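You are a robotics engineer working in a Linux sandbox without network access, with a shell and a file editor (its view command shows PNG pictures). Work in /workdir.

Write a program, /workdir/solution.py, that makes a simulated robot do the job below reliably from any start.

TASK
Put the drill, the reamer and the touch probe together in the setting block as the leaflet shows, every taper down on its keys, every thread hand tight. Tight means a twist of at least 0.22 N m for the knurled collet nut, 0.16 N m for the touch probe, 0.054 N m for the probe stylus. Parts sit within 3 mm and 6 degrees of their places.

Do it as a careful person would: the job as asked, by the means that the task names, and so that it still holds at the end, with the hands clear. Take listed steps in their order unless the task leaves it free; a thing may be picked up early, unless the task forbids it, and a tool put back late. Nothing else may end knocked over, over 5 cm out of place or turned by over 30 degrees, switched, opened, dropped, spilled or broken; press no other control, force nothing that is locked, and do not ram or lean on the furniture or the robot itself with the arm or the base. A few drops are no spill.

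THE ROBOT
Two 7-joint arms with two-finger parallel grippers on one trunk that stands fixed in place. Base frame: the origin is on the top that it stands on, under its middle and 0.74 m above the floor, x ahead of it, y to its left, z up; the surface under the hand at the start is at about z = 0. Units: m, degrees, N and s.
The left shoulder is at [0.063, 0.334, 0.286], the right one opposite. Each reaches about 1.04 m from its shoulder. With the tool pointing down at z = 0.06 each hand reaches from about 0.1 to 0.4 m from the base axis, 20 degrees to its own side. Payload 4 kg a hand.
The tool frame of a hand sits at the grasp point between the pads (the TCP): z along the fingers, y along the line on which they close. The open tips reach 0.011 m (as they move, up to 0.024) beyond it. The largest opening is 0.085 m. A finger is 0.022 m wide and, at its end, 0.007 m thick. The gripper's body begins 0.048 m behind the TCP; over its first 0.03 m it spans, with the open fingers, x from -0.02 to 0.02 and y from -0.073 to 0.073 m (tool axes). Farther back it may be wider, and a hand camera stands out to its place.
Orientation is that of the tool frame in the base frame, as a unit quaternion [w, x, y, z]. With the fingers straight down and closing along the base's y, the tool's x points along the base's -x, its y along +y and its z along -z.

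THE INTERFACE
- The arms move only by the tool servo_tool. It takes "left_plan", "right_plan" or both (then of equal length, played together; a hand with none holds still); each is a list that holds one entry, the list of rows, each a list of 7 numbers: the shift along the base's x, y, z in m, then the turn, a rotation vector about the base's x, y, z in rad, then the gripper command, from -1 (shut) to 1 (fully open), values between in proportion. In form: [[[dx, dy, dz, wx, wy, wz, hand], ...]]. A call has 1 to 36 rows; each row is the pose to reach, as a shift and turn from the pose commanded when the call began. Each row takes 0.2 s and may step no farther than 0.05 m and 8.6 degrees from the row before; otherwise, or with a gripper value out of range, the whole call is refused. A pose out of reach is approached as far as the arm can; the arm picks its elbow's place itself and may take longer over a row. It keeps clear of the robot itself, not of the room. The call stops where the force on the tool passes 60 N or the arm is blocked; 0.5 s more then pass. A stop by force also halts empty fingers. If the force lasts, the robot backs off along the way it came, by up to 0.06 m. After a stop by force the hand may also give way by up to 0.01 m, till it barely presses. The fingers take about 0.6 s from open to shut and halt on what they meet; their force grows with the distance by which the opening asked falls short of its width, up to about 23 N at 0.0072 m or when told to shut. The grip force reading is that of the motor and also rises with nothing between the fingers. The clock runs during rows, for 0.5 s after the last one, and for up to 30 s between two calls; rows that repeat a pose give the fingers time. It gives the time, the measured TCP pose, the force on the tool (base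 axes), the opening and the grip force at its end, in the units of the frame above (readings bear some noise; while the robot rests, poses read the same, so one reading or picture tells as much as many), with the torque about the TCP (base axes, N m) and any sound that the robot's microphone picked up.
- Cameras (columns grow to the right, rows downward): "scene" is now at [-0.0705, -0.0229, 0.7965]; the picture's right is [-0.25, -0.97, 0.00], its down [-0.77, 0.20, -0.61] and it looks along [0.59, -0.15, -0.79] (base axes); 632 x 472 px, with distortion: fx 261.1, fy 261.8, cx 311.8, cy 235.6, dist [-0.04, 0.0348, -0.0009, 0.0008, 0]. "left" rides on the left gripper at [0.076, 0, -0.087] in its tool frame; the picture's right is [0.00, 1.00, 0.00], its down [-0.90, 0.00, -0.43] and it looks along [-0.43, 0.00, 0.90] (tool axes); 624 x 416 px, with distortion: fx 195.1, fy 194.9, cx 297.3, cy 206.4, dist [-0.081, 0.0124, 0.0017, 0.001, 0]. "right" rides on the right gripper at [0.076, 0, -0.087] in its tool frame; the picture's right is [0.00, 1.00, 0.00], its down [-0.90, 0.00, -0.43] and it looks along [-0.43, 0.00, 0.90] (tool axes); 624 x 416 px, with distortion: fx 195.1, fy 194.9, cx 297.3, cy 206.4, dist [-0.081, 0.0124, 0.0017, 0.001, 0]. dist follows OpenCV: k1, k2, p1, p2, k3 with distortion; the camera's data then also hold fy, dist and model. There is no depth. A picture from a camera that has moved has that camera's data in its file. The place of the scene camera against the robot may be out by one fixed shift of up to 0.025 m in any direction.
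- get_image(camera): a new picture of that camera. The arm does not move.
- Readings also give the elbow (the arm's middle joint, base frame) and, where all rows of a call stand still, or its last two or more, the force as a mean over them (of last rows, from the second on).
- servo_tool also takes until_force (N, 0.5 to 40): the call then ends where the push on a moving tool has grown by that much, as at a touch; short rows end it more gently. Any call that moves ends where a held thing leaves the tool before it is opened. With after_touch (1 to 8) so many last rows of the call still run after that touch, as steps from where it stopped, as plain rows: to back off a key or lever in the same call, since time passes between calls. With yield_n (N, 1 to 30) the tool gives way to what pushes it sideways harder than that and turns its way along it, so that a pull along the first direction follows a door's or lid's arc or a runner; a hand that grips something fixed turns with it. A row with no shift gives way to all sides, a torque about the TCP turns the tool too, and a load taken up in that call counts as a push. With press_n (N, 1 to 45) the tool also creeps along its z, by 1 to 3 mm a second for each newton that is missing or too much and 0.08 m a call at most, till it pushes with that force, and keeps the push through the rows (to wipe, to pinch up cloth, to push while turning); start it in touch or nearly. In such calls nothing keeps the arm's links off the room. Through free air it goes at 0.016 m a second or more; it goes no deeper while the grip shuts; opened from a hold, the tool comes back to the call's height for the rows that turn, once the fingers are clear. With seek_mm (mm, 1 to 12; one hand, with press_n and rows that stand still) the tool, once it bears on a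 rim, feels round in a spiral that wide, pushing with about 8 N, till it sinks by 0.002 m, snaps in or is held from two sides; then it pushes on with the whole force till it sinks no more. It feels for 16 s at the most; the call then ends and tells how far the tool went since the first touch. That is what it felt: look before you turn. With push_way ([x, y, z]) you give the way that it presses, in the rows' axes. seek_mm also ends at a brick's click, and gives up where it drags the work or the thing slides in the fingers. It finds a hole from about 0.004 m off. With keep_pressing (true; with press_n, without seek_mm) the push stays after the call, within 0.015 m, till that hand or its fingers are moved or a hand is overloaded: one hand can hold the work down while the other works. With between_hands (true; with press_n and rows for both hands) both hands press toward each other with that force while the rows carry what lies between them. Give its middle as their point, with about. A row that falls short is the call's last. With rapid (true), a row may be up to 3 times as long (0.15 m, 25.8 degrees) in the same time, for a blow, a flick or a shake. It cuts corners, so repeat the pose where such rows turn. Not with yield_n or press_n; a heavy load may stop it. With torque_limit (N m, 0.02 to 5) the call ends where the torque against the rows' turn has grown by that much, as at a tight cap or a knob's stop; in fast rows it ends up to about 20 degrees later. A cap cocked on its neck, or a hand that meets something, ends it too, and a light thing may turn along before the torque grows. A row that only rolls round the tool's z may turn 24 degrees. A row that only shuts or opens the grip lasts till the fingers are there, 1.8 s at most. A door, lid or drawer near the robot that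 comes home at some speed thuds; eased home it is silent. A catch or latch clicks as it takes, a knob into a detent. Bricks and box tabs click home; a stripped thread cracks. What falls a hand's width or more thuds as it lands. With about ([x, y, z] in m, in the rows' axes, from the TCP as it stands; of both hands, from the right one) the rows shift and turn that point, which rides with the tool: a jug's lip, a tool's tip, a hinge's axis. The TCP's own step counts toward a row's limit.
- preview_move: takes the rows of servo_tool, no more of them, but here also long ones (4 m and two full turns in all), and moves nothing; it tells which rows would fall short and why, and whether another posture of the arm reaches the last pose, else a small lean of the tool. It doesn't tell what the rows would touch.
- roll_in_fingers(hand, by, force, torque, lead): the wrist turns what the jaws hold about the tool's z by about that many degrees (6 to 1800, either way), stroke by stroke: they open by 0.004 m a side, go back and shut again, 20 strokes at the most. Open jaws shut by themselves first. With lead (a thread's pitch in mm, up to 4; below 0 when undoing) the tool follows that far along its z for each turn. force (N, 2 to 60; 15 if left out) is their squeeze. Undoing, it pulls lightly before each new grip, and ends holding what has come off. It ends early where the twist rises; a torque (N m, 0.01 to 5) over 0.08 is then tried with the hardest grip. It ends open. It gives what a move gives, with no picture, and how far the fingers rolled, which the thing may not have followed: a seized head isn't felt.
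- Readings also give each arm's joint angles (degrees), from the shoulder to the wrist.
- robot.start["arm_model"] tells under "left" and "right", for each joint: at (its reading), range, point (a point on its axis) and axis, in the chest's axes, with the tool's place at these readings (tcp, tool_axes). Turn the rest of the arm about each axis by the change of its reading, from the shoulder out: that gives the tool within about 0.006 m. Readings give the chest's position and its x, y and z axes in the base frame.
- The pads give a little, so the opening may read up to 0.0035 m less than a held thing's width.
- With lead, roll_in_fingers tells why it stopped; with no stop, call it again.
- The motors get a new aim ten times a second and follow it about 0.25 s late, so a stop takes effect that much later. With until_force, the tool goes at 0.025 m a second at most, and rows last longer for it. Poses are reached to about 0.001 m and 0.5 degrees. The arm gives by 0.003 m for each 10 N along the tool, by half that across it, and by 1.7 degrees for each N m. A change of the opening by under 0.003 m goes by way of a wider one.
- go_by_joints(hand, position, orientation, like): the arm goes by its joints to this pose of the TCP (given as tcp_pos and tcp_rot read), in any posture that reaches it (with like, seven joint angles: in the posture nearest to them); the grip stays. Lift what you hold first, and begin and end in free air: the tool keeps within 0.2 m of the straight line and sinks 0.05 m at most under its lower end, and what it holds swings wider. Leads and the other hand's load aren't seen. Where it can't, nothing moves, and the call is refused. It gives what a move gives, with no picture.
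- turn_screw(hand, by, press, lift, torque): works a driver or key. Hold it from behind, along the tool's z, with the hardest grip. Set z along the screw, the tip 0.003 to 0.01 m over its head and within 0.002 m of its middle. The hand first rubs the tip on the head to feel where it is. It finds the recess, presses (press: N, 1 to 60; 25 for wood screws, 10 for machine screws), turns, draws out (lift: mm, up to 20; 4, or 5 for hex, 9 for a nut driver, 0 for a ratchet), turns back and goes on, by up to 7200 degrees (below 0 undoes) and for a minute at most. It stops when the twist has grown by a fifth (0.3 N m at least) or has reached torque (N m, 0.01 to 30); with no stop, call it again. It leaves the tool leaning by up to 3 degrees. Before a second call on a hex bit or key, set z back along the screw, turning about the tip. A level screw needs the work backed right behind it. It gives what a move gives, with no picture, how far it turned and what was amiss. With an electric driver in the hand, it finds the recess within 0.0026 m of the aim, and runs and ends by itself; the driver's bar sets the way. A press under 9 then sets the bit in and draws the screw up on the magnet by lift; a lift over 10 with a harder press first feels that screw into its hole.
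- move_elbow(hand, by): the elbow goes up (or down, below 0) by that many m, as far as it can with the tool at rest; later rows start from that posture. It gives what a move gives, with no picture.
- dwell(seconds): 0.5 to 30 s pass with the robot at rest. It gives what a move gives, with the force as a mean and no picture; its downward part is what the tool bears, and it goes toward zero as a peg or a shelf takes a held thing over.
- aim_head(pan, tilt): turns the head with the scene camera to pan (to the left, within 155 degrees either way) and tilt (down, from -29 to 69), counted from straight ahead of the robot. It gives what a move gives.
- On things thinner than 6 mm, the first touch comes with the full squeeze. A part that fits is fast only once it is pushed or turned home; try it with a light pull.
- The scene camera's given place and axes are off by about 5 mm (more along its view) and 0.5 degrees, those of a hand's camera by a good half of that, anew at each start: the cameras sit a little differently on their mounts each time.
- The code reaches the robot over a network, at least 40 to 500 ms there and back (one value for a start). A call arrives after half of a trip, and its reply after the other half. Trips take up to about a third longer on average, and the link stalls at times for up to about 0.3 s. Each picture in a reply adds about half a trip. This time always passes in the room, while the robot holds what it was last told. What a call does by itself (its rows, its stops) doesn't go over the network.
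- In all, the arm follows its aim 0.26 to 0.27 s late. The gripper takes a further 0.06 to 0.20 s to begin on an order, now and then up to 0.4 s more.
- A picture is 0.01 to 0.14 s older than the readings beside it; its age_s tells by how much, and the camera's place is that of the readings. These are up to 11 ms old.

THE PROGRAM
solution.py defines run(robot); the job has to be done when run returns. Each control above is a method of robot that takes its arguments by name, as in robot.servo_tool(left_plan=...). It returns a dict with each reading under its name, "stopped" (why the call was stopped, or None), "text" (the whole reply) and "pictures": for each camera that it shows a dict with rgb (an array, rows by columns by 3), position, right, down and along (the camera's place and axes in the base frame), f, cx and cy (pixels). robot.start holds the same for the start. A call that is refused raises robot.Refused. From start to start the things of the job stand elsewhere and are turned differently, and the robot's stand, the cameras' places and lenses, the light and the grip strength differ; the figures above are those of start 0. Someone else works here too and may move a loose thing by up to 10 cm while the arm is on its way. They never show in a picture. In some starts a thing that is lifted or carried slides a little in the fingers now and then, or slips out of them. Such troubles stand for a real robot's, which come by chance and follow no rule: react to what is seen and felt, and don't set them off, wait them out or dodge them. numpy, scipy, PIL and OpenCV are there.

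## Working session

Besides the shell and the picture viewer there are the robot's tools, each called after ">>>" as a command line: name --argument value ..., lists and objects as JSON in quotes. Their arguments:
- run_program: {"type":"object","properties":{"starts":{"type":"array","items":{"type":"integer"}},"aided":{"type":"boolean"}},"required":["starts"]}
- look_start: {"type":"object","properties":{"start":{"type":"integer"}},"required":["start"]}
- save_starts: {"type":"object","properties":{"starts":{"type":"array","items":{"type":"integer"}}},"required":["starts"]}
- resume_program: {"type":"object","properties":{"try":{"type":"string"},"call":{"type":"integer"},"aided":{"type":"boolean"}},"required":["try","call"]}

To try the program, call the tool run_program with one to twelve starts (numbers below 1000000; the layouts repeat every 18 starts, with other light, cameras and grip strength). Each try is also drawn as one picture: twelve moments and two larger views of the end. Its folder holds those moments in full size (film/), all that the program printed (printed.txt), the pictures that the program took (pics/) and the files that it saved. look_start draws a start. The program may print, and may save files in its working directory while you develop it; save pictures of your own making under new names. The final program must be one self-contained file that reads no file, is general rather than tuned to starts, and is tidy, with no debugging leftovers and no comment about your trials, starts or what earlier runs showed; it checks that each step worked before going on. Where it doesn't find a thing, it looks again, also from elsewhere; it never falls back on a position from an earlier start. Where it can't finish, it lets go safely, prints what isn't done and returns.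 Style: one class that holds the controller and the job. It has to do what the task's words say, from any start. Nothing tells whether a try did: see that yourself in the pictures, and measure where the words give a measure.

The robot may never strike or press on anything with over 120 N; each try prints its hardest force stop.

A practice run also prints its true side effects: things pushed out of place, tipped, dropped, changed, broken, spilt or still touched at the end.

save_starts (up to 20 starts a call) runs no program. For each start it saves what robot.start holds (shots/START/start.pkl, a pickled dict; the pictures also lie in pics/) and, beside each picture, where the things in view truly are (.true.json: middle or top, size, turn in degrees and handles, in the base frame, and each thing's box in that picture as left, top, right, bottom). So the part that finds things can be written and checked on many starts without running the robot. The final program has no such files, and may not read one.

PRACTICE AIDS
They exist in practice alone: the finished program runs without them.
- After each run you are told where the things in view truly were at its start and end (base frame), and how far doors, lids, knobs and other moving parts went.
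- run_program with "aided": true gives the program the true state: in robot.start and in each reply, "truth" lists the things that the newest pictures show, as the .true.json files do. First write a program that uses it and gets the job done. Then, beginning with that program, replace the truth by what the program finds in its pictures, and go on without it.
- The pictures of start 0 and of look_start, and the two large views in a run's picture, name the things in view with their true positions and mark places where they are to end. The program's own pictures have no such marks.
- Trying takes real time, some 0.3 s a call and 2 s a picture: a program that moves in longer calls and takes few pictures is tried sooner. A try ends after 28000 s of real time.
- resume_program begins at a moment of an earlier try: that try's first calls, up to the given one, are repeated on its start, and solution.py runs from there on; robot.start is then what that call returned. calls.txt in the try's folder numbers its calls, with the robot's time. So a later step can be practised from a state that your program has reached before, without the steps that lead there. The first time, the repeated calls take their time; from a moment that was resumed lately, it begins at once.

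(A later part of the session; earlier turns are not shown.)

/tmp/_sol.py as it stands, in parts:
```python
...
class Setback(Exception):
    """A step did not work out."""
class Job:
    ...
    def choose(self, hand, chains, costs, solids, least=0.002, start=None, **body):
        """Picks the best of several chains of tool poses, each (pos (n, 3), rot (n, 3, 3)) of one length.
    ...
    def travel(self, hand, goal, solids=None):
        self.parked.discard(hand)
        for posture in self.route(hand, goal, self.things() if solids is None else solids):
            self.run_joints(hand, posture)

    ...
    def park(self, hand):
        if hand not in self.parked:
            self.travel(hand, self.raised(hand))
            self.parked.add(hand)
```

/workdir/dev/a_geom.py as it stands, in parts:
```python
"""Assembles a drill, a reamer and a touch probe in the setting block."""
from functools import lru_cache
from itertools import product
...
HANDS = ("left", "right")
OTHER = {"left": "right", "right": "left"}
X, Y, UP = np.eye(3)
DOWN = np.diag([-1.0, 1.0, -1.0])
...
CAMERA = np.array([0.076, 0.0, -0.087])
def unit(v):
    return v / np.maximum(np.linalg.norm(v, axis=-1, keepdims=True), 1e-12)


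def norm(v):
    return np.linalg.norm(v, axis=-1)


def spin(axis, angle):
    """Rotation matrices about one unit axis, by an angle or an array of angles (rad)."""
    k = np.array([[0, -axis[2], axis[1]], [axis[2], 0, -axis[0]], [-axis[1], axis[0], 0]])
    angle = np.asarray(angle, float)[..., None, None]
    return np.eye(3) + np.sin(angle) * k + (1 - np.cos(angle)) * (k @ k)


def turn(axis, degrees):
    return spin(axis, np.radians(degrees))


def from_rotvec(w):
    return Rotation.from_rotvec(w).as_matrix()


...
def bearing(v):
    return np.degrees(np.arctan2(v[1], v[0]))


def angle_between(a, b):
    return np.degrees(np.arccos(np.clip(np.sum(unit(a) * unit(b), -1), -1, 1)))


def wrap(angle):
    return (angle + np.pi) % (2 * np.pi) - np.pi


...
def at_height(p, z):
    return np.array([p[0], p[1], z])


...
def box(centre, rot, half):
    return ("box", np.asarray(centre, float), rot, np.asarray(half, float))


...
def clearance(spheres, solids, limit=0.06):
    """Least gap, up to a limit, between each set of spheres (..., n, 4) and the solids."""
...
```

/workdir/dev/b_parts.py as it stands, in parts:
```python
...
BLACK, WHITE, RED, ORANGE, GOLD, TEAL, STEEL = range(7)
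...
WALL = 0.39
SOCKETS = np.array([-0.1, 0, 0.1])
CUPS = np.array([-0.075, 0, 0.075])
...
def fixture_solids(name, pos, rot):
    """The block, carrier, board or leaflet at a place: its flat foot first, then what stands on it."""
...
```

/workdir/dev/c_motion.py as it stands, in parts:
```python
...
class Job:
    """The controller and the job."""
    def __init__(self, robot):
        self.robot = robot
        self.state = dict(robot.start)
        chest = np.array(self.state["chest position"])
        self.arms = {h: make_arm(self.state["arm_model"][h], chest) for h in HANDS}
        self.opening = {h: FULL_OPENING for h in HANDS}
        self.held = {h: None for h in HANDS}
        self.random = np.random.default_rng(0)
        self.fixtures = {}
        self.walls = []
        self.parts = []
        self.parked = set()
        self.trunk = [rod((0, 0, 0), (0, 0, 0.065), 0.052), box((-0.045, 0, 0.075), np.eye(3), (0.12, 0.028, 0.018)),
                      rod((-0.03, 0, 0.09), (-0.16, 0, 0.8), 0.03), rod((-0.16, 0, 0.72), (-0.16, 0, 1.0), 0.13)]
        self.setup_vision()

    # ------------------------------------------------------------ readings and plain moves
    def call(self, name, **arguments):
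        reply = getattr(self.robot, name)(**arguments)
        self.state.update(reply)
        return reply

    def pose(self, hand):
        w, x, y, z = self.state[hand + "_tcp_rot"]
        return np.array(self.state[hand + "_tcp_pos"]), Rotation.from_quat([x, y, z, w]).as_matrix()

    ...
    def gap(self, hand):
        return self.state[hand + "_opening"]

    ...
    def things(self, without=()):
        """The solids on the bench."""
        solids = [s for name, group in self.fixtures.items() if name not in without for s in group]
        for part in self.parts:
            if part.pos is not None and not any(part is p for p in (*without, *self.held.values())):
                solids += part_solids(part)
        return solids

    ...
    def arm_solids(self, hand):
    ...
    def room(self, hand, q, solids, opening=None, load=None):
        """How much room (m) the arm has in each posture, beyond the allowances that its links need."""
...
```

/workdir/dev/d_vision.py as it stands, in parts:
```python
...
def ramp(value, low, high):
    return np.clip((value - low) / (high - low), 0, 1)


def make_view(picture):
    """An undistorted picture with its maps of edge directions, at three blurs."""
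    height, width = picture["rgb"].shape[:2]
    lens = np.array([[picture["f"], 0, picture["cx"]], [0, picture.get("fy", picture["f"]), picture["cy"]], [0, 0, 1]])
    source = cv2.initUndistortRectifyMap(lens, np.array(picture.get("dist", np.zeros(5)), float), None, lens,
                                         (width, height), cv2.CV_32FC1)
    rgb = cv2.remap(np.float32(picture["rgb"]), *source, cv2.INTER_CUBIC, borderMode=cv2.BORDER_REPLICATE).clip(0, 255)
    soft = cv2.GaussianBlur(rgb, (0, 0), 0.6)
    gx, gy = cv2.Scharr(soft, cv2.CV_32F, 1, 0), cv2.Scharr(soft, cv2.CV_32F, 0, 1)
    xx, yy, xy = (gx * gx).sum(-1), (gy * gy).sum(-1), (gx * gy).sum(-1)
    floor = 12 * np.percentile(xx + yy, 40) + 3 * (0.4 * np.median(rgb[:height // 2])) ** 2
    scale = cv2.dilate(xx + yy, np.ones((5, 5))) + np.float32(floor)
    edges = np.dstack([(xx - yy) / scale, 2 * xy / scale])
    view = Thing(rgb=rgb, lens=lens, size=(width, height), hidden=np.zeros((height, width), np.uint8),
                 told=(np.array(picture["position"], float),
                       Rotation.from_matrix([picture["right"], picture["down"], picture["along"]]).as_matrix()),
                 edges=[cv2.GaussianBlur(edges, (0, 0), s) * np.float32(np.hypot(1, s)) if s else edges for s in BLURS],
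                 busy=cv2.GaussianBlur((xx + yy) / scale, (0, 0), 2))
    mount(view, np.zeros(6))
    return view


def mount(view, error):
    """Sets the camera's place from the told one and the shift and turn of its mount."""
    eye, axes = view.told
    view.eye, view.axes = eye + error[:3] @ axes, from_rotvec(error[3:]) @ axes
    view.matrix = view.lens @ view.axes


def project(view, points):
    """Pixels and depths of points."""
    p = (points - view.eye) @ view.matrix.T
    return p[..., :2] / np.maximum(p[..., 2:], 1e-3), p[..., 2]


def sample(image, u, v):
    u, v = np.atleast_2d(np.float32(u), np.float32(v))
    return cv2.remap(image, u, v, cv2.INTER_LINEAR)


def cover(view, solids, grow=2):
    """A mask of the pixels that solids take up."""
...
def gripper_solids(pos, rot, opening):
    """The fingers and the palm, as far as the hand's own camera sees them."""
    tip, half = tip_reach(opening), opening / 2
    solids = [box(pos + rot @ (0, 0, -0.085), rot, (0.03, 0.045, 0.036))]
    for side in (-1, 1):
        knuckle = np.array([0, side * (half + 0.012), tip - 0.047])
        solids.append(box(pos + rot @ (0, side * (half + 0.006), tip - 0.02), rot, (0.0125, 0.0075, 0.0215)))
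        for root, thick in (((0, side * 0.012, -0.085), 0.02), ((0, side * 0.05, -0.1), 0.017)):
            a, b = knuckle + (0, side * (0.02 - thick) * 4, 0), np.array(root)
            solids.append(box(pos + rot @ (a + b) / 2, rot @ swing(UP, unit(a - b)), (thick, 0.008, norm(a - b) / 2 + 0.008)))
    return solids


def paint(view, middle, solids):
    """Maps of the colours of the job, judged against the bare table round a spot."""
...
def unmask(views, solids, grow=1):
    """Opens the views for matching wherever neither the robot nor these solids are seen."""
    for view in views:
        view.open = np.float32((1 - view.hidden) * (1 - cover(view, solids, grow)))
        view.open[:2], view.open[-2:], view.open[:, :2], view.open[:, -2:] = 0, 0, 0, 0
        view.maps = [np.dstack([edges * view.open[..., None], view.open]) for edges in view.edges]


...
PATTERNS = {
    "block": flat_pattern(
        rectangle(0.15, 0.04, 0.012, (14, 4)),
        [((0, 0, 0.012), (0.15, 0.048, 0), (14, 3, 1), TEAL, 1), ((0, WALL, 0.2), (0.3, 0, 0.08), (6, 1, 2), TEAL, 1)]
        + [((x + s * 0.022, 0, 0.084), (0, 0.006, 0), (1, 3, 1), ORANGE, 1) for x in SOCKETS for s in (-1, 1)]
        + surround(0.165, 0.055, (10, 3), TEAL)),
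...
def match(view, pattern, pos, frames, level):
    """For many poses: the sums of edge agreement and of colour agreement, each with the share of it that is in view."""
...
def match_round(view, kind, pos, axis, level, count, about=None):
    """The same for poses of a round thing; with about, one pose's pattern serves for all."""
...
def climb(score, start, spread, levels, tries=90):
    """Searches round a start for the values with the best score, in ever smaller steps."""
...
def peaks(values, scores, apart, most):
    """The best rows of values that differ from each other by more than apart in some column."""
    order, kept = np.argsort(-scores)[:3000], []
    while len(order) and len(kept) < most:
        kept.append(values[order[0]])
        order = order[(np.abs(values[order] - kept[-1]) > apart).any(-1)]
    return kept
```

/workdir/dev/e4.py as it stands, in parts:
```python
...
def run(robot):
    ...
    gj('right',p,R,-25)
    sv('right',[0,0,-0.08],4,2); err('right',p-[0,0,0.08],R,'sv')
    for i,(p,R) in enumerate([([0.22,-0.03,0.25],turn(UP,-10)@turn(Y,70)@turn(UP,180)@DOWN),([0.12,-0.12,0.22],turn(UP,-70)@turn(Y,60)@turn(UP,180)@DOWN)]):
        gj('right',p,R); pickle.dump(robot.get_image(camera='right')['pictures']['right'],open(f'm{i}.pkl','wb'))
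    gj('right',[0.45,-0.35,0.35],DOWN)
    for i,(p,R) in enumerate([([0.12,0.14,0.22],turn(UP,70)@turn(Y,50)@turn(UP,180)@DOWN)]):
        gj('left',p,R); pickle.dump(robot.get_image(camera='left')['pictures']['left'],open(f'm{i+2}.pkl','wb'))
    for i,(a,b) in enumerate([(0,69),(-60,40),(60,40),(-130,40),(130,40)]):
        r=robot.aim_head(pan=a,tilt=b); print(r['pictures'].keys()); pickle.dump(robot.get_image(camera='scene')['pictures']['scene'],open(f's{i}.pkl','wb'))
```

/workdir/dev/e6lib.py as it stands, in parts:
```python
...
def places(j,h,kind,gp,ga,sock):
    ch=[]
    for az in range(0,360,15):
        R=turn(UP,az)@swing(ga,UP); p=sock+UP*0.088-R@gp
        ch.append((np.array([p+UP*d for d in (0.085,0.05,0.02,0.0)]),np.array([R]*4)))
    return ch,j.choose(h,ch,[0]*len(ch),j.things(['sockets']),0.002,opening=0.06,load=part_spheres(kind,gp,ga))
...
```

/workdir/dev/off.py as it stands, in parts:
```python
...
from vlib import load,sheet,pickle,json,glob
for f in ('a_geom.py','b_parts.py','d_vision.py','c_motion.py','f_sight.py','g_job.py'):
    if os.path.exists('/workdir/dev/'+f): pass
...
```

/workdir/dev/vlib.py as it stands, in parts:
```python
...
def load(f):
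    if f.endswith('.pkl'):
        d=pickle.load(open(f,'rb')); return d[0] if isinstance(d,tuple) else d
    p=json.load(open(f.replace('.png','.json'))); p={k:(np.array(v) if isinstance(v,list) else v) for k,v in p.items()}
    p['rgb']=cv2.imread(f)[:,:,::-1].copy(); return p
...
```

View /workdir/view/a.png

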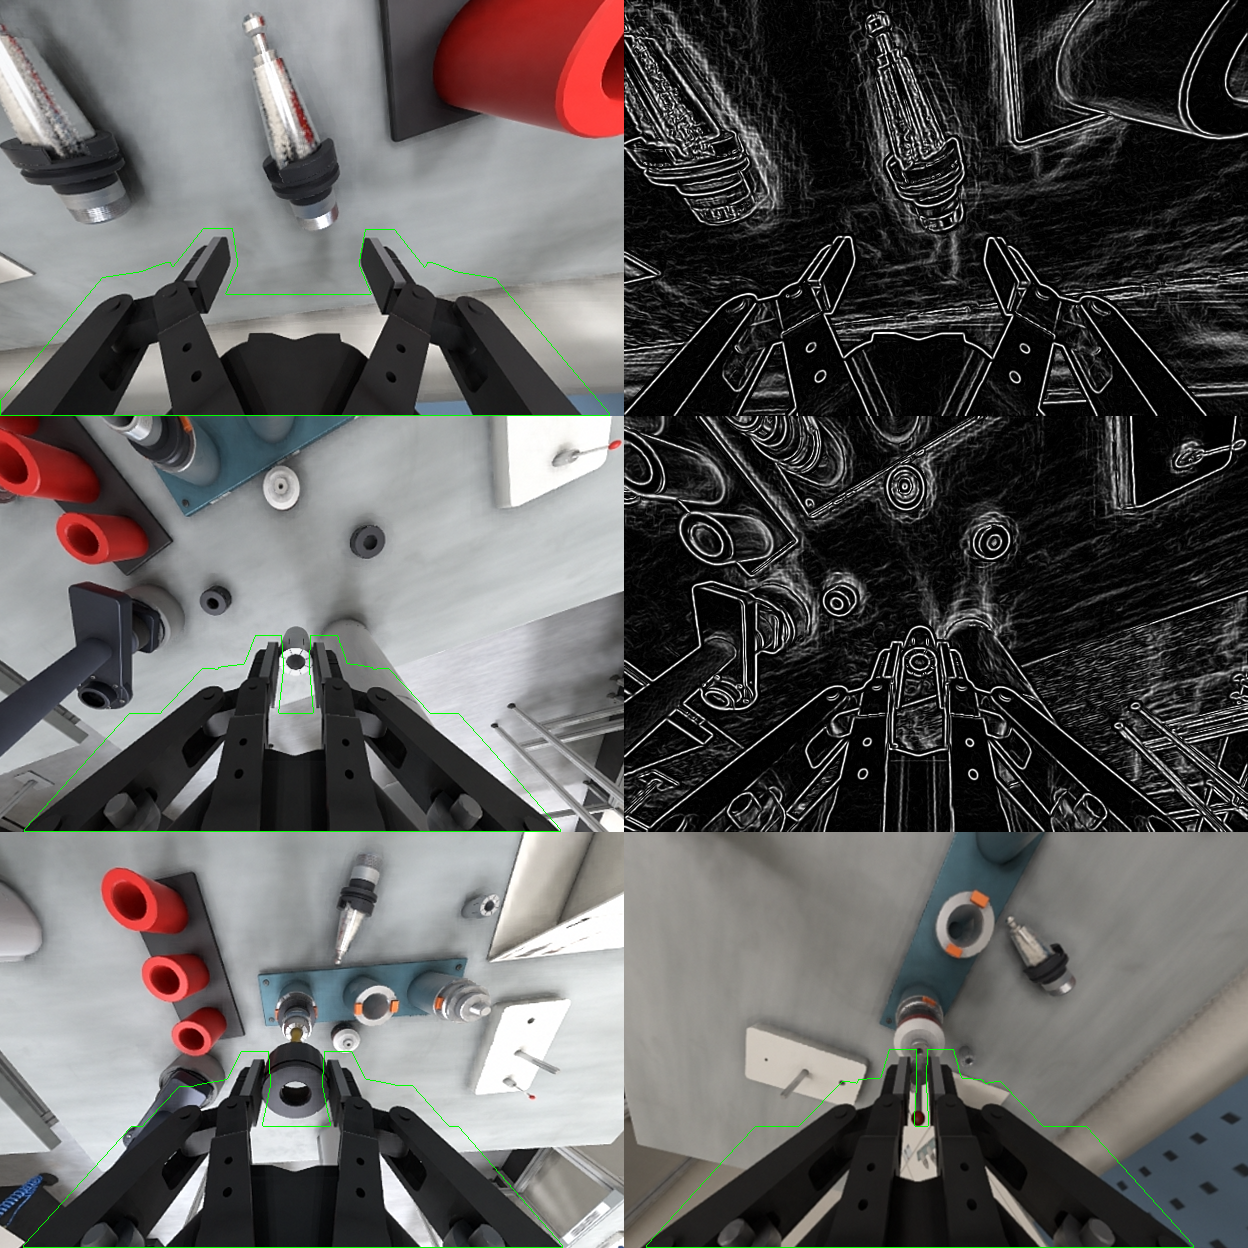

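```bash
cd /workdir/dev; python3 - <<'EOF'
s=open('d_vision.py').read()
s=s.replace("(0.4 * np.median","(0.6 * np.median").replace("rot @ (0, 0, -0.085), rot, (0.03, 0.045, 0.036))","rot @ (0, 0, -0.087), rot, (0.021, 0.045, 0.036))")
s+='''

def ground_grid(middle, rot, half_x, half_y, step):
    x, y = np.meshgrid(np.arange(-half_x, half_x + step / 2, step), np.arange(-half_y, half_y + step / 2, step))
    return middle + x[..., None] * rot[:, 0] + y[..., None] * rot[:, 1]


def seen_at(view, image, points):
    """The values of one of a view's maps at points of the room."""
    pixels, depth = project(view, points)
    return (sample(image, pixels[..., 0], pixels[..., 1]) * (depth > 0.02)).reshape(points.shape[:-1])


def colour_map(view, colour):
    return view.colours[colour * view.size[1]:(colour + 1) * view.size[1]] * view.open


def fixture_score(name, views, values, level):
    """How well a fixture fits the views at each (x, y, turn)."""
    sums = 0
    for view in views:
        sums = sums + np.concatenate([match(view, PATTERNS[name], some * (1, 1, 0), spin(UP, some[:, 2]), level)
                                      for some in np.array_split(values, len(values) // 3000 + 1)])
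    return sums[:, 0] / (sums[:, 1] + 0.2) + sums[:, 2] / (sums[:, 3] + 0.2)


def find_fixture(name, views, places, turns):
    """The best (x, y, turn) of a fixture among places and turns, and its score."""
    values = np.array([(x, y, a) for x, y, _ in places for a in turns])
    if not len(values):
        return None, 0
    scores = fixture_score(name, views, values, 2)
    fits = np.array([climb(partial(fixture_score, name, views), start, (0.008, 0.008, 0.05), (2, 2, 2, 1, 1, 1, 0, 0))
                     for start in peaks(values, scores, (0.03, 0.03, 0.3), 4)])
    scores = fixture_score(name, views, fits, 1)
    return fits[np.argmax(scores)], scores.max()
'''
open('d_vision.py','w').write(s)
s=open('a_geom.py').read().replace("import lru_cache","import lru_cache, partial"); open('a_geom.py','w').write(s)
s=open('c_motion.py').read()
s=s.replace("        self.setup_vision()\n","""        self.mounts = {camera: np.zeros(6) for camera in (*HANDS, "scene")}
        self.places = {}
        self.marks = []
        self.work = np.array([0.3, 0, 0])
""")
open('c_motion.py','w').write(s)
EOF
cat > f_sight.py <<'EOF'

    # ------------------------------------------------------------ looking

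    def view_of(self, camera, picture):
        view = make_view(picture)
        view.camera = camera
        mount(view, self.mounts[camera])
        robot = self.trunk[:3]
        for hand in HANDS:
            solids = self.arm_solids(hand)
            robot = robot + (solids[:3] + gripper_solids(*self.pose(hand), self.gap(hand)) if hand == camera else solids)
        view.hidden = cover(view, robot)
        paint(view, self.work, self.things(["unknown"]))
        return view

    def snap(self, camera):
        return self.view_of(camera, self.call("get_image", camera=camera)["pictures"][camera])

    def put(self, name, values):
        """Notes where a fixture stands."""
        pos, rot = at_height(values, 0), spin(UP, values[2])
        self.places[name] = pos, rot
        self.fixtures[name] = fixture_solids(name, pos, rot)
        if name == "block":
            self.work = pos
            self.walls = [box(pos + (WALL + 0.485) * rot[:, 1], rot, (3, 0.5, 3))]

    def spot_block(self, view):
        """Looks for the block's plate and keys anywhere in one view."""
        unmask([view], [])
        grid = ground_grid(np.array([0.2, 0, 0]), np.eye(3), 0.7, 0.8, 0.004)
        keys = ndimage.maximum_filter(seen_at(view, colour_map(view, ORANGE), grid + 0.084 * UP), 61) > 0.3
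        plate = ndimage.maximum_filter(seen_at(view, colour_map(view, TEAL), grid + 0.012 * UP), 13) > 0.6
        return find_fixture("block", [view], grid[::4, ::4][(keys & plate)[::4, ::4]], np.radians(np.arange(0, 360, 9)))
EOF
cat > /tmp/t.py <<'EOF'
import sys; sys.path.insert(0,'/workdir/dev')
from off import *
for n in list(range(18))+[18,22,25,26,40,1004,5003]:
    S=pickle.load(open(f'/workdir/shots/{n}/start.pkl','rb')); j=Job(Thing(start=S)); t=time.time(); out=''
    for c in ('scene','left','right'):
        v=j.view_of(c,S['pictures'][c]); f,s=j.spot_block(v)
        out+=f' | {c} '+('-' if f is None else f'{f[0]:.3f} {f[1]:.3f} {np.degrees(wrap(f[2])):.0f} s{s:.2f}')
    print(n,out,f'{time.time()-t:.1f}s')
EOF
python3 /tmp/t.py
```

```text
0  | scene 0.334 -0.220 -44 s0.52 | left 0.345 -0.221 135 s0.67 | right 0.344 -0.228 -46 s0.65 0.3s
1  | scene 0.388 -0.199 -45 s0.53 | left 0.380 -0.188 134 s0.48 | right 0.372 -0.187 -45 s0.58 0.3s
2  | scene 0.376 -0.195 -44 s0.53 | left 0.351 -0.154 135 s0.71 | right 0.378 -0.190 -45 s0.68 0.3s
3  | scene 0.373 -0.174 -45 s0.58 | left 0.377 -0.189 135 s0.60 | right 0.381 -0.202 -47 s0.73 0.3s
4  | scene 0.290 0.262 -90 s0.32 | left 0.292 0.256 90 s0.65 | right 0.291 0.240 90 s0.81 0.3s
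5  | scene 0.387 -0.184 -45 s0.57 | left 0.382 -0.178 134 s0.73 | right 0.380 -0.193 -46 s0.68 0.3s
6  | scene 0.381 -0.165 135 s0.51 | left 0.386 -0.187 132 s0.60 | right 0.379 -0.195 134 s0.66 0.3s
7  | scene 0.381 -0.176 -44 s0.58 | left 0.386 -0.179 134 s0.83 | right 0.379 -0.193 134 s0.69 0.3s
8  | scene 0.297 -0.111 -45 s0.62 | left 0.310 -0.116 135 s0.74 | right 0.306 -0.121 -46 s0.72 0.3s
9  | scene 0.290 -0.191 -45 s0.56 | left 0.201 -0.063 129 s0.41 | right 0.306 -0.184 135 s0.57 0.3s
10  | scene 0.374 -0.172 -45 s0.49 | left 0.379 -0.184 135 s0.59 | right 0.375 -0.194 135 s0.72 0.3s
11  | scene 0.379 -0.179 -45 s0.56 | left 0.379 -0.190 135 s0.61 | right 0.376 -0.193 135 s0.75 0.3s
12  | scene 0.387 -0.184 -45 s0.33 | left 0.375 -0.186 135 s0.54 | right 0.379 -0.191 135 s0.67 0.3s
13  | scene 0.337 -0.211 -45 s0.66 | left 0.338 -0.225 135 s0.56 | right 0.450 -0.337 -46 s0.50 0.3s
14  | scene 0.380 -0.200 -45 s0.58 | left 0.375 -0.184 136 s0.57 | right 0.377 -0.193 -45 s0.77 0.3s
15  | scene 0.298 -0.118 -45 s0.40 | left 0.317 -0.110 132 s0.73 | right 0.309 -0.128 -45 s0.60 0.3s
16  | scene 0.373 -0.192 -44 s0.54 | left 0.378 -0.188 135 s0.55 | right 0.376 -0.195 -44 s0.74 0.3s
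17  | scene 0.389 -0.165 -44 s0.49 | left 0.372 -0.183 136 s0.51 | right 0.378 -0.191 -45 s0.66 0.3s
18  | scene 0.334 -0.236 -45 s0.45 | left 0.340 -0.225 135 s0.67 | right 0.344 -0.227 135 s0.69 0.2s
22  | scene 0.277 0.256 -91 s0.41 | left 0.287 0.253 90 s0.89 | right 0.288 0.242 -90 s0.77 0.3s
25  | scene 0.363 -0.184 -45 s0.50 | left 0.375 -0.191 135 s0.55 | right 0.380 -0.192 134 s0.73 0.3s
26  | scene 0.313 -0.109 -45 s0.55 | left 0.322 -0.115 136 s0.68 | right 0.309 -0.126 135 s0.71 0.3s
40  | scene 0.294 0.248 -90 s0.34 | left 0.283 0.250 90 s0.87 | right 0.284 0.247 88 s0.70 0.3s
1004  | scene 0.384 -0.184 -44 s0.45 | left 0.352 -0.149 133 s0.71 | right 0.384 -0.190 -45 s0.75 0.3s
5003  | scene 0.379 -0.188 -45 s0.40 | left 0.376 -0.192 135 s0.67 | right 0.375 -0.195 136 s0.65 0.3s
```

```bash
cd /workdir/dev; python3 - <<'EOF'
s=open('d_vision.py').read()
s=s.replace(''', ((0, WALL, 0.2), (0.3, 0, 0.08), (6, 1, 2), TEAL, 1)]''',']')
open('d_vision.py','w').write(s)
s=open('f_sight.py').read()
s=s[:s.index("    def spot_block")]+'''    def spot(self, views, colour, height, reach, middle):
        """Places within a reach of where a colour shows at a height."""
        grid = ground_grid(middle, np.eye(3), 0.8, 0.8, 0.004)
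        seen = np.max([seen_at(view, colour_map(view, colour), grid + height * UP) for view in views], 0)
        return grid[::3, ::3], ndimage.maximum_filter(seen, int(reach / 0.002) | 1)[::3, ::3] > 0.4

    def find_block(self, views):
        """Looks for the block anywhere; its back is where the pegboard shows."""
        unmask(views, [])
        grid, keys = self.spot(views, ORANGE, 0.084, 0.11, self.work)
        plate = self.spot(views, TEAL, 0.012, 0.024, self.work)[1]
        values, score = find_fixture("block", views, grid[keys & plate], np.radians(np.arange(0, 180, 7.5)))
        if score < 0.4:
            return False
        pos, rot = at_height(values, 0), spin(UP, values[2])
        wall = ground_grid(pos + 0.25 * UP, rot[:, [0, 2]], 0.5, 0.12, 0.04)
        sides = [sum(seen_at(view, colour_map(view, TEAL), wall + side * WALL * rot[:, 1]).mean() for view in views)
                 for side in (1, -1)]
        print(score, sides)
        if max(sides) < 0.1 + 2 * min(sides):
            return False
        self.put("block", values + (0, 0, np.pi * np.argmax(sides)))
        return True

    def find_fixtures(self, views):
        """Finds the carrier, the board and the leaflet, and tells which of them were not seen."""
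        unmask(views, [])
        pos, rot = self.places["block"]
        yaw = np.arctan2(rot[1, 0], rot[0, 0])
        self.put("block", find_fixture("block", views, ground_grid(pos, rot, 0.06, 0.04, 0.01).reshape(-1, 3), [yaw])[0])
        missing = []
        for name, colour, height, turns, least in (("carrier", RED, 0.074, 90, 0.6), ("leaflet", WHITE, 0.17, 40, 0.4),
                                                   ("board", WHITE, 0.022, 90, 0.6)):
            unmask(views, [s for other in ("block", "carrier", "leaflet") if other != name for s in self.fixtures.get(other, [])[1:]])
            grid = ground_grid(pos, rot, 0.75, 0.42, 0.016)
            seen = sum(seen_at(view, cv2.blur(colour_map(view, colour), (21, 21)), grid + height * UP) for view in views)
            seen = seen / (0.5 + sum(seen_at(view, view.open, grid + height * UP) for view in views))
            values, score = find_fixture(name, views, grid[seen > 0.5 * seen.max()], yaw + np.radians(np.arange(-turns, turns, 7.5)))
            print(name, values, score)
            if score > least:
                self.put(name, values)
            elif name not in self.places:
                missing.append(name)
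        return missing

    def calibrate(self, views):
        """Finds how the hand cameras really sit on their mounts, from where they show the sockets and the cups."""
        def landmarks(values):
            return np.array([at_height(values, 0) + spin(UP, values[2]) @ (x, 0, 0.077) for x in SOCKETS]
                            + [at_height(values[3:], 0) + spin(UP, values[5]) @ (0, y, 0.074) for y in CUPS])

        def misses(values):
            points, out = landmarks(values), [values[6:] / np.tile(np.repeat([0.003, 0.005], 3), 2) * 0.3]
            for hand, (eye, axes), lens, index, pixel in marks:
                error = values[6:].reshape(2, 6)[HANDS.index(hand)]
                p = lens @ from_rotvec(error[3:]) @ axes @ (points[index] - eye - error[:3] @ axes)
                out.append(p[:2] / p[2] - pixel)
            return np.concatenate(out + [(values[:6] - start[:6]) * 5])

        start = np.concatenate([[*self.places[name][0][:2], np.radians(bearing(self.places[name][1][:, 0]))]
                                for name in ("block", "carrier")] + [self.mounts[hand] for hand in HANDS])
        values = start
        for spread in (0.004, 0.0015):
            marks = []
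            for view in views:
                unmask([view], self.fixtures.get("leaflet", [])[1:])
                for index, point in enumerate(landmarks(values)):
                    kind, foot = "socket" if index < 3 else "cup", at_height(point, 0)

                    def sums(shifts, level):
                        return match_round(view, kind, foot + np.pad(shifts, ((0, 0), (0, 1))), np.tile(UP, (len(shifts), 1)),
                                           level, 120, (foot, UP))

                    if sums(np.zeros((1, 2)), 0)[0, 1] > 0.85 and norm(view.eye - point) < 0.5:
                        levels = (2, 1, 1, 0, 0, 0, 0) if spread > 0.002 else (1, 0, 0, 0, 0, 0)
                        shift = climb(lambda s, level: sums(s, level)[:, 0], (0, 0), (spread, spread), levels, 56)
                        if sums(shift[None], 0)[0, 0] > 0.25:
                            marks.append((view.camera, view.told, view.lens, index, project(view, point + (*shift, 0))[0]))
            fit = least_squares(misses, values, loss="soft_l1", f_scale=0.4, x_scale=0.003)
            values = fit.x
            self.mounts.update(zip(HANDS, values[6:].reshape(2, 6)))
            for view in views:
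                mount(view, self.mounts[view.camera])
        self.marks = marks; self.fit = fit
        self.put("block", values[:3])
        self.put("carrier", values[3:6])

    def look(self, hand, point, distance, others=(), without=()):
        """Takes a picture of a point from some distance, from another side than other views have it."""
        sight = unit(np.array([-0.1, 0, 1]))
        rot = np.array([turn(UP, azimuth) @ turn(Y, tilt) @ DOWN @ turn(UP, roll) for tilt in (0, 22, 40)
                        for azimuth in range(0, 360, 30) for roll in ((0, 90, 180, 270) if tilt else (0,))])
        rays = rot @ sight
        eyes = point - distance * rays
        beams = point - rays[:, None] * np.linspace(0.03, distance, 12)[:, None]
        blocked = clearance(np.concatenate([beams, np.full((len(rot), 12, 1), 0.012)], -1),
                            self.things(without) + self.trunk) < 0
        cost = 4 * blocked + 2 * (1 + rays[:, 2])
        for view in others:
            cost += 2 * ramp(angle_between(rays, point - view.eye), 35, 5) + (1 + rot[:, :, 1] @ view.axes[0]) * (view.camera == hand)
        best = self.choose(hand, [(p[None], r[None]) for p, r in zip(eyes - rot @ CAMERA, rot)], cost, self.things(), 0.015)
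        if best is None:
            return None
        self.travel(hand, best[2])
        return self.snap(hand)

    def survey(self, hand, grid, need, count, height):
        """Takes the pictures from a height that show most of the places in need of it; lessens that need."""
        views = []
        spots = ground_grid(self.work, self.places["block"][1], 0.6, 0.4, 0.1).reshape(-1, 3) + height * UP
        rot = np.array([turn(UP, yaw) @ DOWN for yaw in range(0, 360, 45)] * len(spots))
        eyes = np.repeat(spots, 8, 0)
        local = np.einsum("nij,nmi->nmj", rot, grid - eyes[:, None])
        ahead, aside = -local[..., 0] / local[..., 2], np.abs(local[..., 1]) / local[..., 2]
        shown = ramp(ahead, -0.36, -0.25) * ramp(ahead, 0.65, 0.5) * ramp(aside, 1.35, 0.7)
        taken = np.zeros(len(eyes))
        for _ in range(count):
            gain = shown @ need
            cost = taken - 8 * gain / max(gain.max(), 1e-6)
            some = np.argsort(cost)[:400]
            chains = [(p[None], r[None]) for p, r in zip(eyes[some] - rot[some] @ CAMERA, rot[some])]
            best = self.choose(hand, chains, cost[some], self.things(), 0.012)
            if best is None:
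                break
            self.travel(hand, best[2])
            views.append(self.snap(hand))
            index = some[best[1]]
            need *= 1 - 0.6 * shown[index] * seen_at(views[-1], np.float32(1 - views[-1].hidden), grid)
            taken += 3 * ramp(norm(eyes - eyes[index]), 0.2, 0)
        return views

    def use(self, hand):
        self.park(OTHER[hand])

    def explore(self):
        """Finds the block and the things round it, and sets the cameras right."""
        views = [self.view_of(camera, picture) for camera, picture in self.robot.start["pictures"].items()]
        for pan in (0, -35, 35, -70, 70, None):
            if self.find_block(views):
                break
            if pan is None:
                raise Setback("the setting block was not found")
            self.call("aim_head", pan=pan, tilt=50)
            views.append(self.snap("scene"))
        pos, rot = self.places["block"]
        self.fixtures["unknown"] = [box(pos + 0.135 * UP, rot, (1.5, 1.5, 0.135))]
        for hand in HANDS:
            self.shift(hand, max(0, 0.33 - self.pose(hand)[0][2]) * UP)
        first, second = sorted(HANDS, key=lambda hand: norm(self.pose(hand)[0] - pos))
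        grid = ground_grid(pos, rot, 0.55, 0.34, 0.05).reshape(-1, 3)
        need = 1 + 2 * ramp(norm(grid - pos), 0.3, 0.1)
        views = [view for view in views if view.camera in HANDS]
        for hand in (first, second):
            self.use(hand)
            views += self.survey(hand, grid, need, 4, 0.4)
            if not self.find_fixtures(views):
                self.fixtures.pop("unknown", None)
            close = []
            for x in (-0.06, 0.0):
                view = self.look(hand, pos + x * rot[:, 0] + 0.08 * UP, 0.36 if "unknown" in self.fixtures else 0.19, close, ["block"])
                close += [view] if view else []
            views += close
        self.calibrate(views)
        return views
EOF
python3 - <<'EOF'
s=open('/workdir/dev/dbg.py').read()
if 'DUMP' not in s:
    s+='''
_view_of = Job.view_of
def _dump(self, camera, picture):  # DUMP
    self.nview = getattr(self, 'nview', 0) + 1
    pickle.dump((picture, {k: v for k, v in self.state.items() if k != 'pictures'}, camera, dict(mounts=dict(self.mounts), places=dict(self.places), parts=self.parts, held=self.held)), open(f'v{self.nview:03d}.pkl', 'wb'))
    print(f'   view {self.nview} {camera}')
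    return _view_of(self, camera, picture)
Job.view_of = _dump
'''
open('/workdir/dev/dbg.py','w').write(s)
EOF
cat > /tmp/t.py <<'EOF'
import sys; sys.path.insert(0,'/workdir/dev')
from off import *
for n in list(range(18))+[18,22,25,26,40,1004,5003]:
    S=pickle.load(open(f'/workdir/shots/{n}/start.pkl','rb')); j=Job(Thing(start=S)); t=time.time()
    V=[j.view_of(c,p) for c,p in S['pictures'].items()]; print(n,end=' '); ok=j.find_block(V)
    if ok: print('     ',j.work,bearing(j.places['block'][1][:,0]).round(1),round(time.time()-t,1))
EOF
python3 /tmp/t.py | sed 's/np.float32//g' | paste - - | cut -c1-150
```

```text
0 	  File "<stdin>", line 5
    s=s[:s.index("    def spot_block")]+'''    def spot(self, views, colour, height, reach, middle):
                                        ^
SyntaxError: unterminated triple-quoted string literal (detected at line 168)
Traceback (most recent call last):
  File "/tmp/t.py", line 5, in <module>
    V=[j.view_of(c,p) for c,p in S['pictures'].items()]; print(n,end=' '); ok=j.find_block(V)
                                                                              ^^^^^^^^^^^^
AttributeError: 'Job' object has no attribute 'find_block'
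```

```bash
cd /workdir/dev; python3 - <<'EOF'
s=open('d_vision.py').read()
s=s.replace(''', ((0, WALL, 0.2), (0.3, 0, 0.08), (6, 1, 2), TEAL, 1)]''',']')
open('d_vision.py','w').write(s)
s=open('f_sight.py').read()
open('f_sight.py','w').write(s[:s.index("    def spot_block")])
EOF
cat >> f_sight.py <<'EOF'
    def spot(self, views, colour, height, reach):
        """Places on the bench, and which of them are within a reach of where a colour shows at a height."""
        grid = ground_grid(self.work, np.eye(3), 0.8, 0.8, 0.004)
        seen = np.max([seen_at(view, colour_map(view, colour), grid + height * UP) for view in views], 0)
        return grid[::3, ::3], ndimage.maximum_filter(seen, int(reach / 0.002) | 1)[::3, ::3] > 0.4

    def find_block(self, views):
        """Looks for the block anywhere; its back is where the pegboard shows."""
        unmask(views, [])
        grid, keys = self.spot(views, ORANGE, 0.084, 0.11)
        plate = self.spot(views, TEAL, 0.012, 0.024)[1]
        values, score = find_fixture("block", views, grid[keys & plate], np.radians(np.arange(0, 180, 7.5)))
        if score < 0.4:
            return False
        pos, rot = at_height(values, 0), spin(UP, values[2])
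        wall = ground_grid(pos + 0.25 * UP, rot[:, [0, 2]], 0.5, 0.12, 0.04)
        sides = [sum(seen_at(view, colour_map(view, TEAL), wall + side * WALL * rot[:, 1]).mean() for view in views)
                 for side in (1, -1)]
        print(score, sides)
        if max(sides) < 0.1 + 2 * min(sides):
            return False
        self.put("block", values + (0, 0, np.pi * np.argmax(sides)))
        return True

    def find_fixtures(self, views):
        """Finds the carrier, the board and the leaflet, and tells which of them were not seen."""
        unmask(views, [])
        pos, rot = self.places["block"]
        yaw = np.arctan2(rot[1, 0], rot[0, 0])
        self.put("block", find_fixture("block", views, ground_grid(pos, rot, 0.06, 0.04, 0.01).reshape(-1, 3), [yaw])[0])
        missing = []
        for name, colour, height, turns, least in (("carrier", RED, 0.074, 90, 0.6), ("leaflet", WHITE, 0.17, 40, 0.4),
                                                   ("board", WHITE, 0.022, 90, 0.6)):
            unmask(views, [s for other in ("block", "carrier", "leaflet") if other != name for s in self.fixtures.get(other, [])[1:]])
            grid = ground_grid(pos, rot, 0.75, 0.42, 0.016)
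            seen = sum(seen_at(view, cv2.blur(colour_map(view, colour), (21, 21)), grid + height * UP) for view in views)
            seen = seen / (0.5 + sum(seen_at(view, view.open, grid + height * UP) for view in views))
            values, score = find_fixture(name, views, grid[seen > 0.5 * seen.max()], yaw + np.radians(np.arange(-turns, turns, 7.5)))
            print(name, values, score)
            if score > least:
                self.put(name, values)
            elif name not in self.places:
                missing.append(name)
        return missing

    def calibrate(self, views):
        """Finds how the hand cameras really sit on their mounts, from where they show the sockets and the cups."""
        def landmarks(values):
            return np.array([at_height(values, 0) + spin(UP, values[2]) @ (x, 0, 0.077) for x in SOCKETS]
                            + [at_height(values[3:], 0) + spin(UP, values[5]) @ (0, y, 0.074) for y in CUPS])

        def misses(values):
            points, out = landmarks(values), [values[6:] / np.tile(np.repeat([0.003, 0.005], 3), 2) * 0.3]
            for hand, (eye, axes), lens, index, pixel in marks:
                error = values[6:].reshape(2, 6)[HANDS.index(hand)]
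                p = lens @ from_rotvec(error[3:]) @ axes @ (points[index] - eye - error[:3] @ axes)
                out.append(p[:2] / p[2] - pixel)
            return np.concatenate(out + [(values[:6] - start[:6]) * 5])

        start = np.concatenate([[*self.places[name][0][:2], np.radians(bearing(self.places[name][1][:, 0]))]
                                for name in ("block", "carrier")] + [self.mounts[hand] for hand in HANDS])
        values = start
        for spread in (0.004, 0.0015):
            marks = []
            for view in views:
                unmask([view], self.fixtures.get("leaflet", [])[1:])
                for index, point in enumerate(landmarks(values)):
                    kind, foot = "socket" if index < 3 else "cup", at_height(point, 0)

                    def sums(shifts, level):
                        return match_round(view, kind, foot + np.pad(shifts, ((0, 0), (0, 1))), np.tile(UP, (len(shifts), 1)),
                                           level, 120, (foot, UP))

                    if sums(np.zeros((1, 2)), 0)[0, 1] > 0.85 and norm(view.eye - point) < 0.5:
                        levels = (2, 1, 1, 0, 0, 0, 0) if spread > 0.002 else (1, 0, 0, 0, 0, 0)
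                        shift = climb(lambda s, level: sums(s, level)[:, 0], (0, 0), (spread, spread), levels, 56)
                        if sums(shift[None], 0)[0, 0] > 0.25:
                            marks.append((view.camera, view.told, view.lens, index, project(view, point + (*shift, 0))[0]))
            fit = least_squares(misses, values, loss="soft_l1", f_scale=0.4, x_scale=0.003)
            values = fit.x
            self.mounts.update(zip(HANDS, values[6:].reshape(2, 6)))
            for view in views:
                mount(view, self.mounts[view.camera])
        self.marks = marks; self.fit = fit
        self.put("block", values[:3])
        self.put("carrier", values[3:6])

    def look(self, hand, point, distance, others=(), without=()):
        """Takes a picture of a point from some distance, from another side than other views have it."""
        sight = unit(np.array([-0.1, 0, 1]))
        rot = np.array([turn(UP, azimuth) @ turn(Y, tilt) @ DOWN @ turn(UP, roll) for tilt in (0, 22, 40)
                        for azimuth in range(0, 360, 30) for roll in ((0, 90, 180, 270) if tilt else (0,))])
        rays = rot @ sight
        eyes = point - distance * rays
        beams = point - rays[:, None] * np.linspace(0.03, distance, 12)[:, None]
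        blocked = clearance(np.concatenate([beams, np.full((len(rot), 12, 1), 0.012)], -1),
                            self.things(without) + self.trunk) < 0
        cost = 4 * blocked + 2 * (1 + rays[:, 2])
        for view in others:
            cost += 2 * ramp(angle_between(rays, point - view.eye), 35, 5) + (1 + rot[:, :, 1] @ view.axes[0]) * (view.camera == hand)
        best = self.choose(hand, [(p[None], r[None]) for p, r in zip(eyes - rot @ CAMERA, rot)], cost, self.things(), 0.015)
        if best is None:
            return None
        self.travel(hand, best[2])
        return self.snap(hand)

    def survey(self, hand, grid, need, count, height):
        """Takes the pictures from a height that show most of the places in need of it; lessens that need."""
        views = []
        spots = ground_grid(self.work, self.places["block"][1], 0.6, 0.4, 0.1).reshape(-1, 3) + height * UP
        rot = np.array([turn(UP, yaw) @ DOWN for yaw in range(0, 360, 45)] * len(spots))
        eyes = np.repeat(spots, 8, 0)
        local = np.einsum("nij,nmi->nmj", rot, grid - eyes[:, None])
        ahead, aside = -local[..., 0] / local[..., 2], np.abs(local[..., 1]) / local[..., 2]
        shown = ramp(ahead, -0.36, -0.25) * ramp(ahead, 0.65, 0.5) * ramp(aside, 1.35, 0.7)
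        taken = np.zeros(len(eyes))
        for _ in range(count):
            gain = shown @ need
            cost = taken - 8 * gain / max(gain.max(), 1e-6)
            some = np.argsort(cost)[:400]
            chains = [(p[None], r[None]) for p, r in zip(eyes[some] - rot[some] @ CAMERA, rot[some])]
            best = self.choose(hand, chains, cost[some], self.things(), 0.012)
            if best is None:
                break
            self.travel(hand, best[2])
            views.append(self.snap(hand))
            index = some[best[1]]
            need *= 1 - 0.6 * shown[index] * seen_at(views[-1], np.float32(1 - views[-1].hidden), grid)
            taken += 3 * ramp(norm(eyes - eyes[index]), 0.2, 0)
        return views

    def use(self, hand):
        self.park(OTHER[hand])

    def explore(self):
        """Finds the block and the things round it, and sets the cameras right."""
        views = [self.view_of(camera, picture) for camera, picture in self.robot.start["pictures"].items()]
        for pan in (0, -35, 35, -70, 70, None):
            if self.find_block(views):
                break
            if pan is None:
                raise Setback("the setting block was not found")
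            self.call("aim_head", pan=pan, tilt=50)
            views.append(self.snap("scene"))
        pos, rot = self.places["block"]
        self.fixtures["unknown"] = [box(pos + 0.135 * UP, rot, (1.5, 1.5, 0.135))]
        for hand in HANDS:
            self.shift(hand, max(0, 0.33 - self.pose(hand)[0][2]) * UP)
        first, second = sorted(HANDS, key=lambda hand: norm(self.pose(hand)[0] - pos))
        grid = ground_grid(pos, rot, 0.55, 0.34, 0.05).reshape(-1, 3)
        need = 1 + 2 * ramp(norm(grid - pos), 0.3, 0.1)
        views = [view for view in views if view.camera in HANDS]
        for hand in (first, second):
            self.use(hand)
            views += self.survey(hand, grid, need, 4, 0.4)
            if not self.find_fixtures(views):
                self.fixtures.pop("unknown", None)
            close = []
            for x in (-0.06, 0.0):
                view = self.look(hand, pos + x * rot[:, 0] + 0.08 * UP, 0.36 if "unknown" in self.fixtures else 0.19, close, ["block"])
                close += [view] if view else []
            views += close
        self.calibrate(views)
        return views
EOF
python3 /tmp/t.py | sed 's/np.float32//g' | paste - - | cut -c1-150
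```

```text
0 0.5066248744617077 [(0.0), (0.30168414)]	      [ 0.3432 -0.2246  0.    ] -45.2 0.3
1 0.4892165760078527 [(0.0), (0.41521376)]	      [ 0.3748 -0.189   0.    ] -45.2 0.3
2 0.5314401074831826 [(0.0), (0.39420667)]	      [ 0.3782 -0.1912  0.    ] -44.6 0.2
3 4 0.4996013235050939 [(0.0), (0.3417445)]	      [0.2915 0.257  0.    ] -89.8 0.2
5 0.48649975072549767 [(0.0), (0.33902335)]	      [ 0.3827 -0.1886  0.    ] -45.3 0.2
6 7 0.5787190248116935 [(0.0), (0.2746529)]	      [ 0.3803 -0.1826  0.    ] -45.0 0.2
8 0.5767125980788667 [(0.0), (0.39950997)]	      [ 0.3069 -0.1184  0.    ] -43.3 0.2
9 10 11 0.516675026293067 [(0.0), (0.35526463)]	      [ 0.3791 -0.187   0.    ] -46.0 0.2
12 0.42394454040372376 [(0.0), (0.42627227)]	      [ 0.379  -0.1849  0.    ] -44.9 0.2
13 0.5064785687824163 [(0.0016402208), (0.35080123)]	      [ 0.3399 -0.2223  0.    ] -45.0 0.2
14 0.5085250719031869 [(0.0), (0.33849582)]	      [ 0.3741 -0.1881  0.    ] -44.5 0.2
15 16 0.6035617837940578 [(0.0), (0.30340677)]	      [ 0.3763 -0.1926  0.    ] -44.6 0.3
17 18 0.4574670466462244 [(0.0), (0.37201375)]	      [ 0.3405 -0.2253  0.    ] -45.3 0.2
22 0.5802048474880541 [(0.0), (0.27094203)]	      [0.2861 0.248  0.    ] -90.2 0.2
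25 0.49946102446356655 [(0.0), (0.40931118)]	      [ 0.3758 -0.1915  0.    ] -44.9 0.2
26 0.46571254534070716 [(0.0), (0.40147927)]	      [ 0.3115 -0.1166  0.    ] -45.6 0.2
40 0.642459977646277 [(0.0), (0.40626013)]	      [0.2846 0.2471 0.    ] -90.0 0.2
1004 0.6919242165469884 [(0.0), (0.2883504)]	      [ 0.383 -0.185  0.   ] -45.6 0.2
5003 0.5825991591074515 [(0.0), (0.3123893)]	      [ 0.3763 -0.1922  0.    ] -44.8 0.2
```

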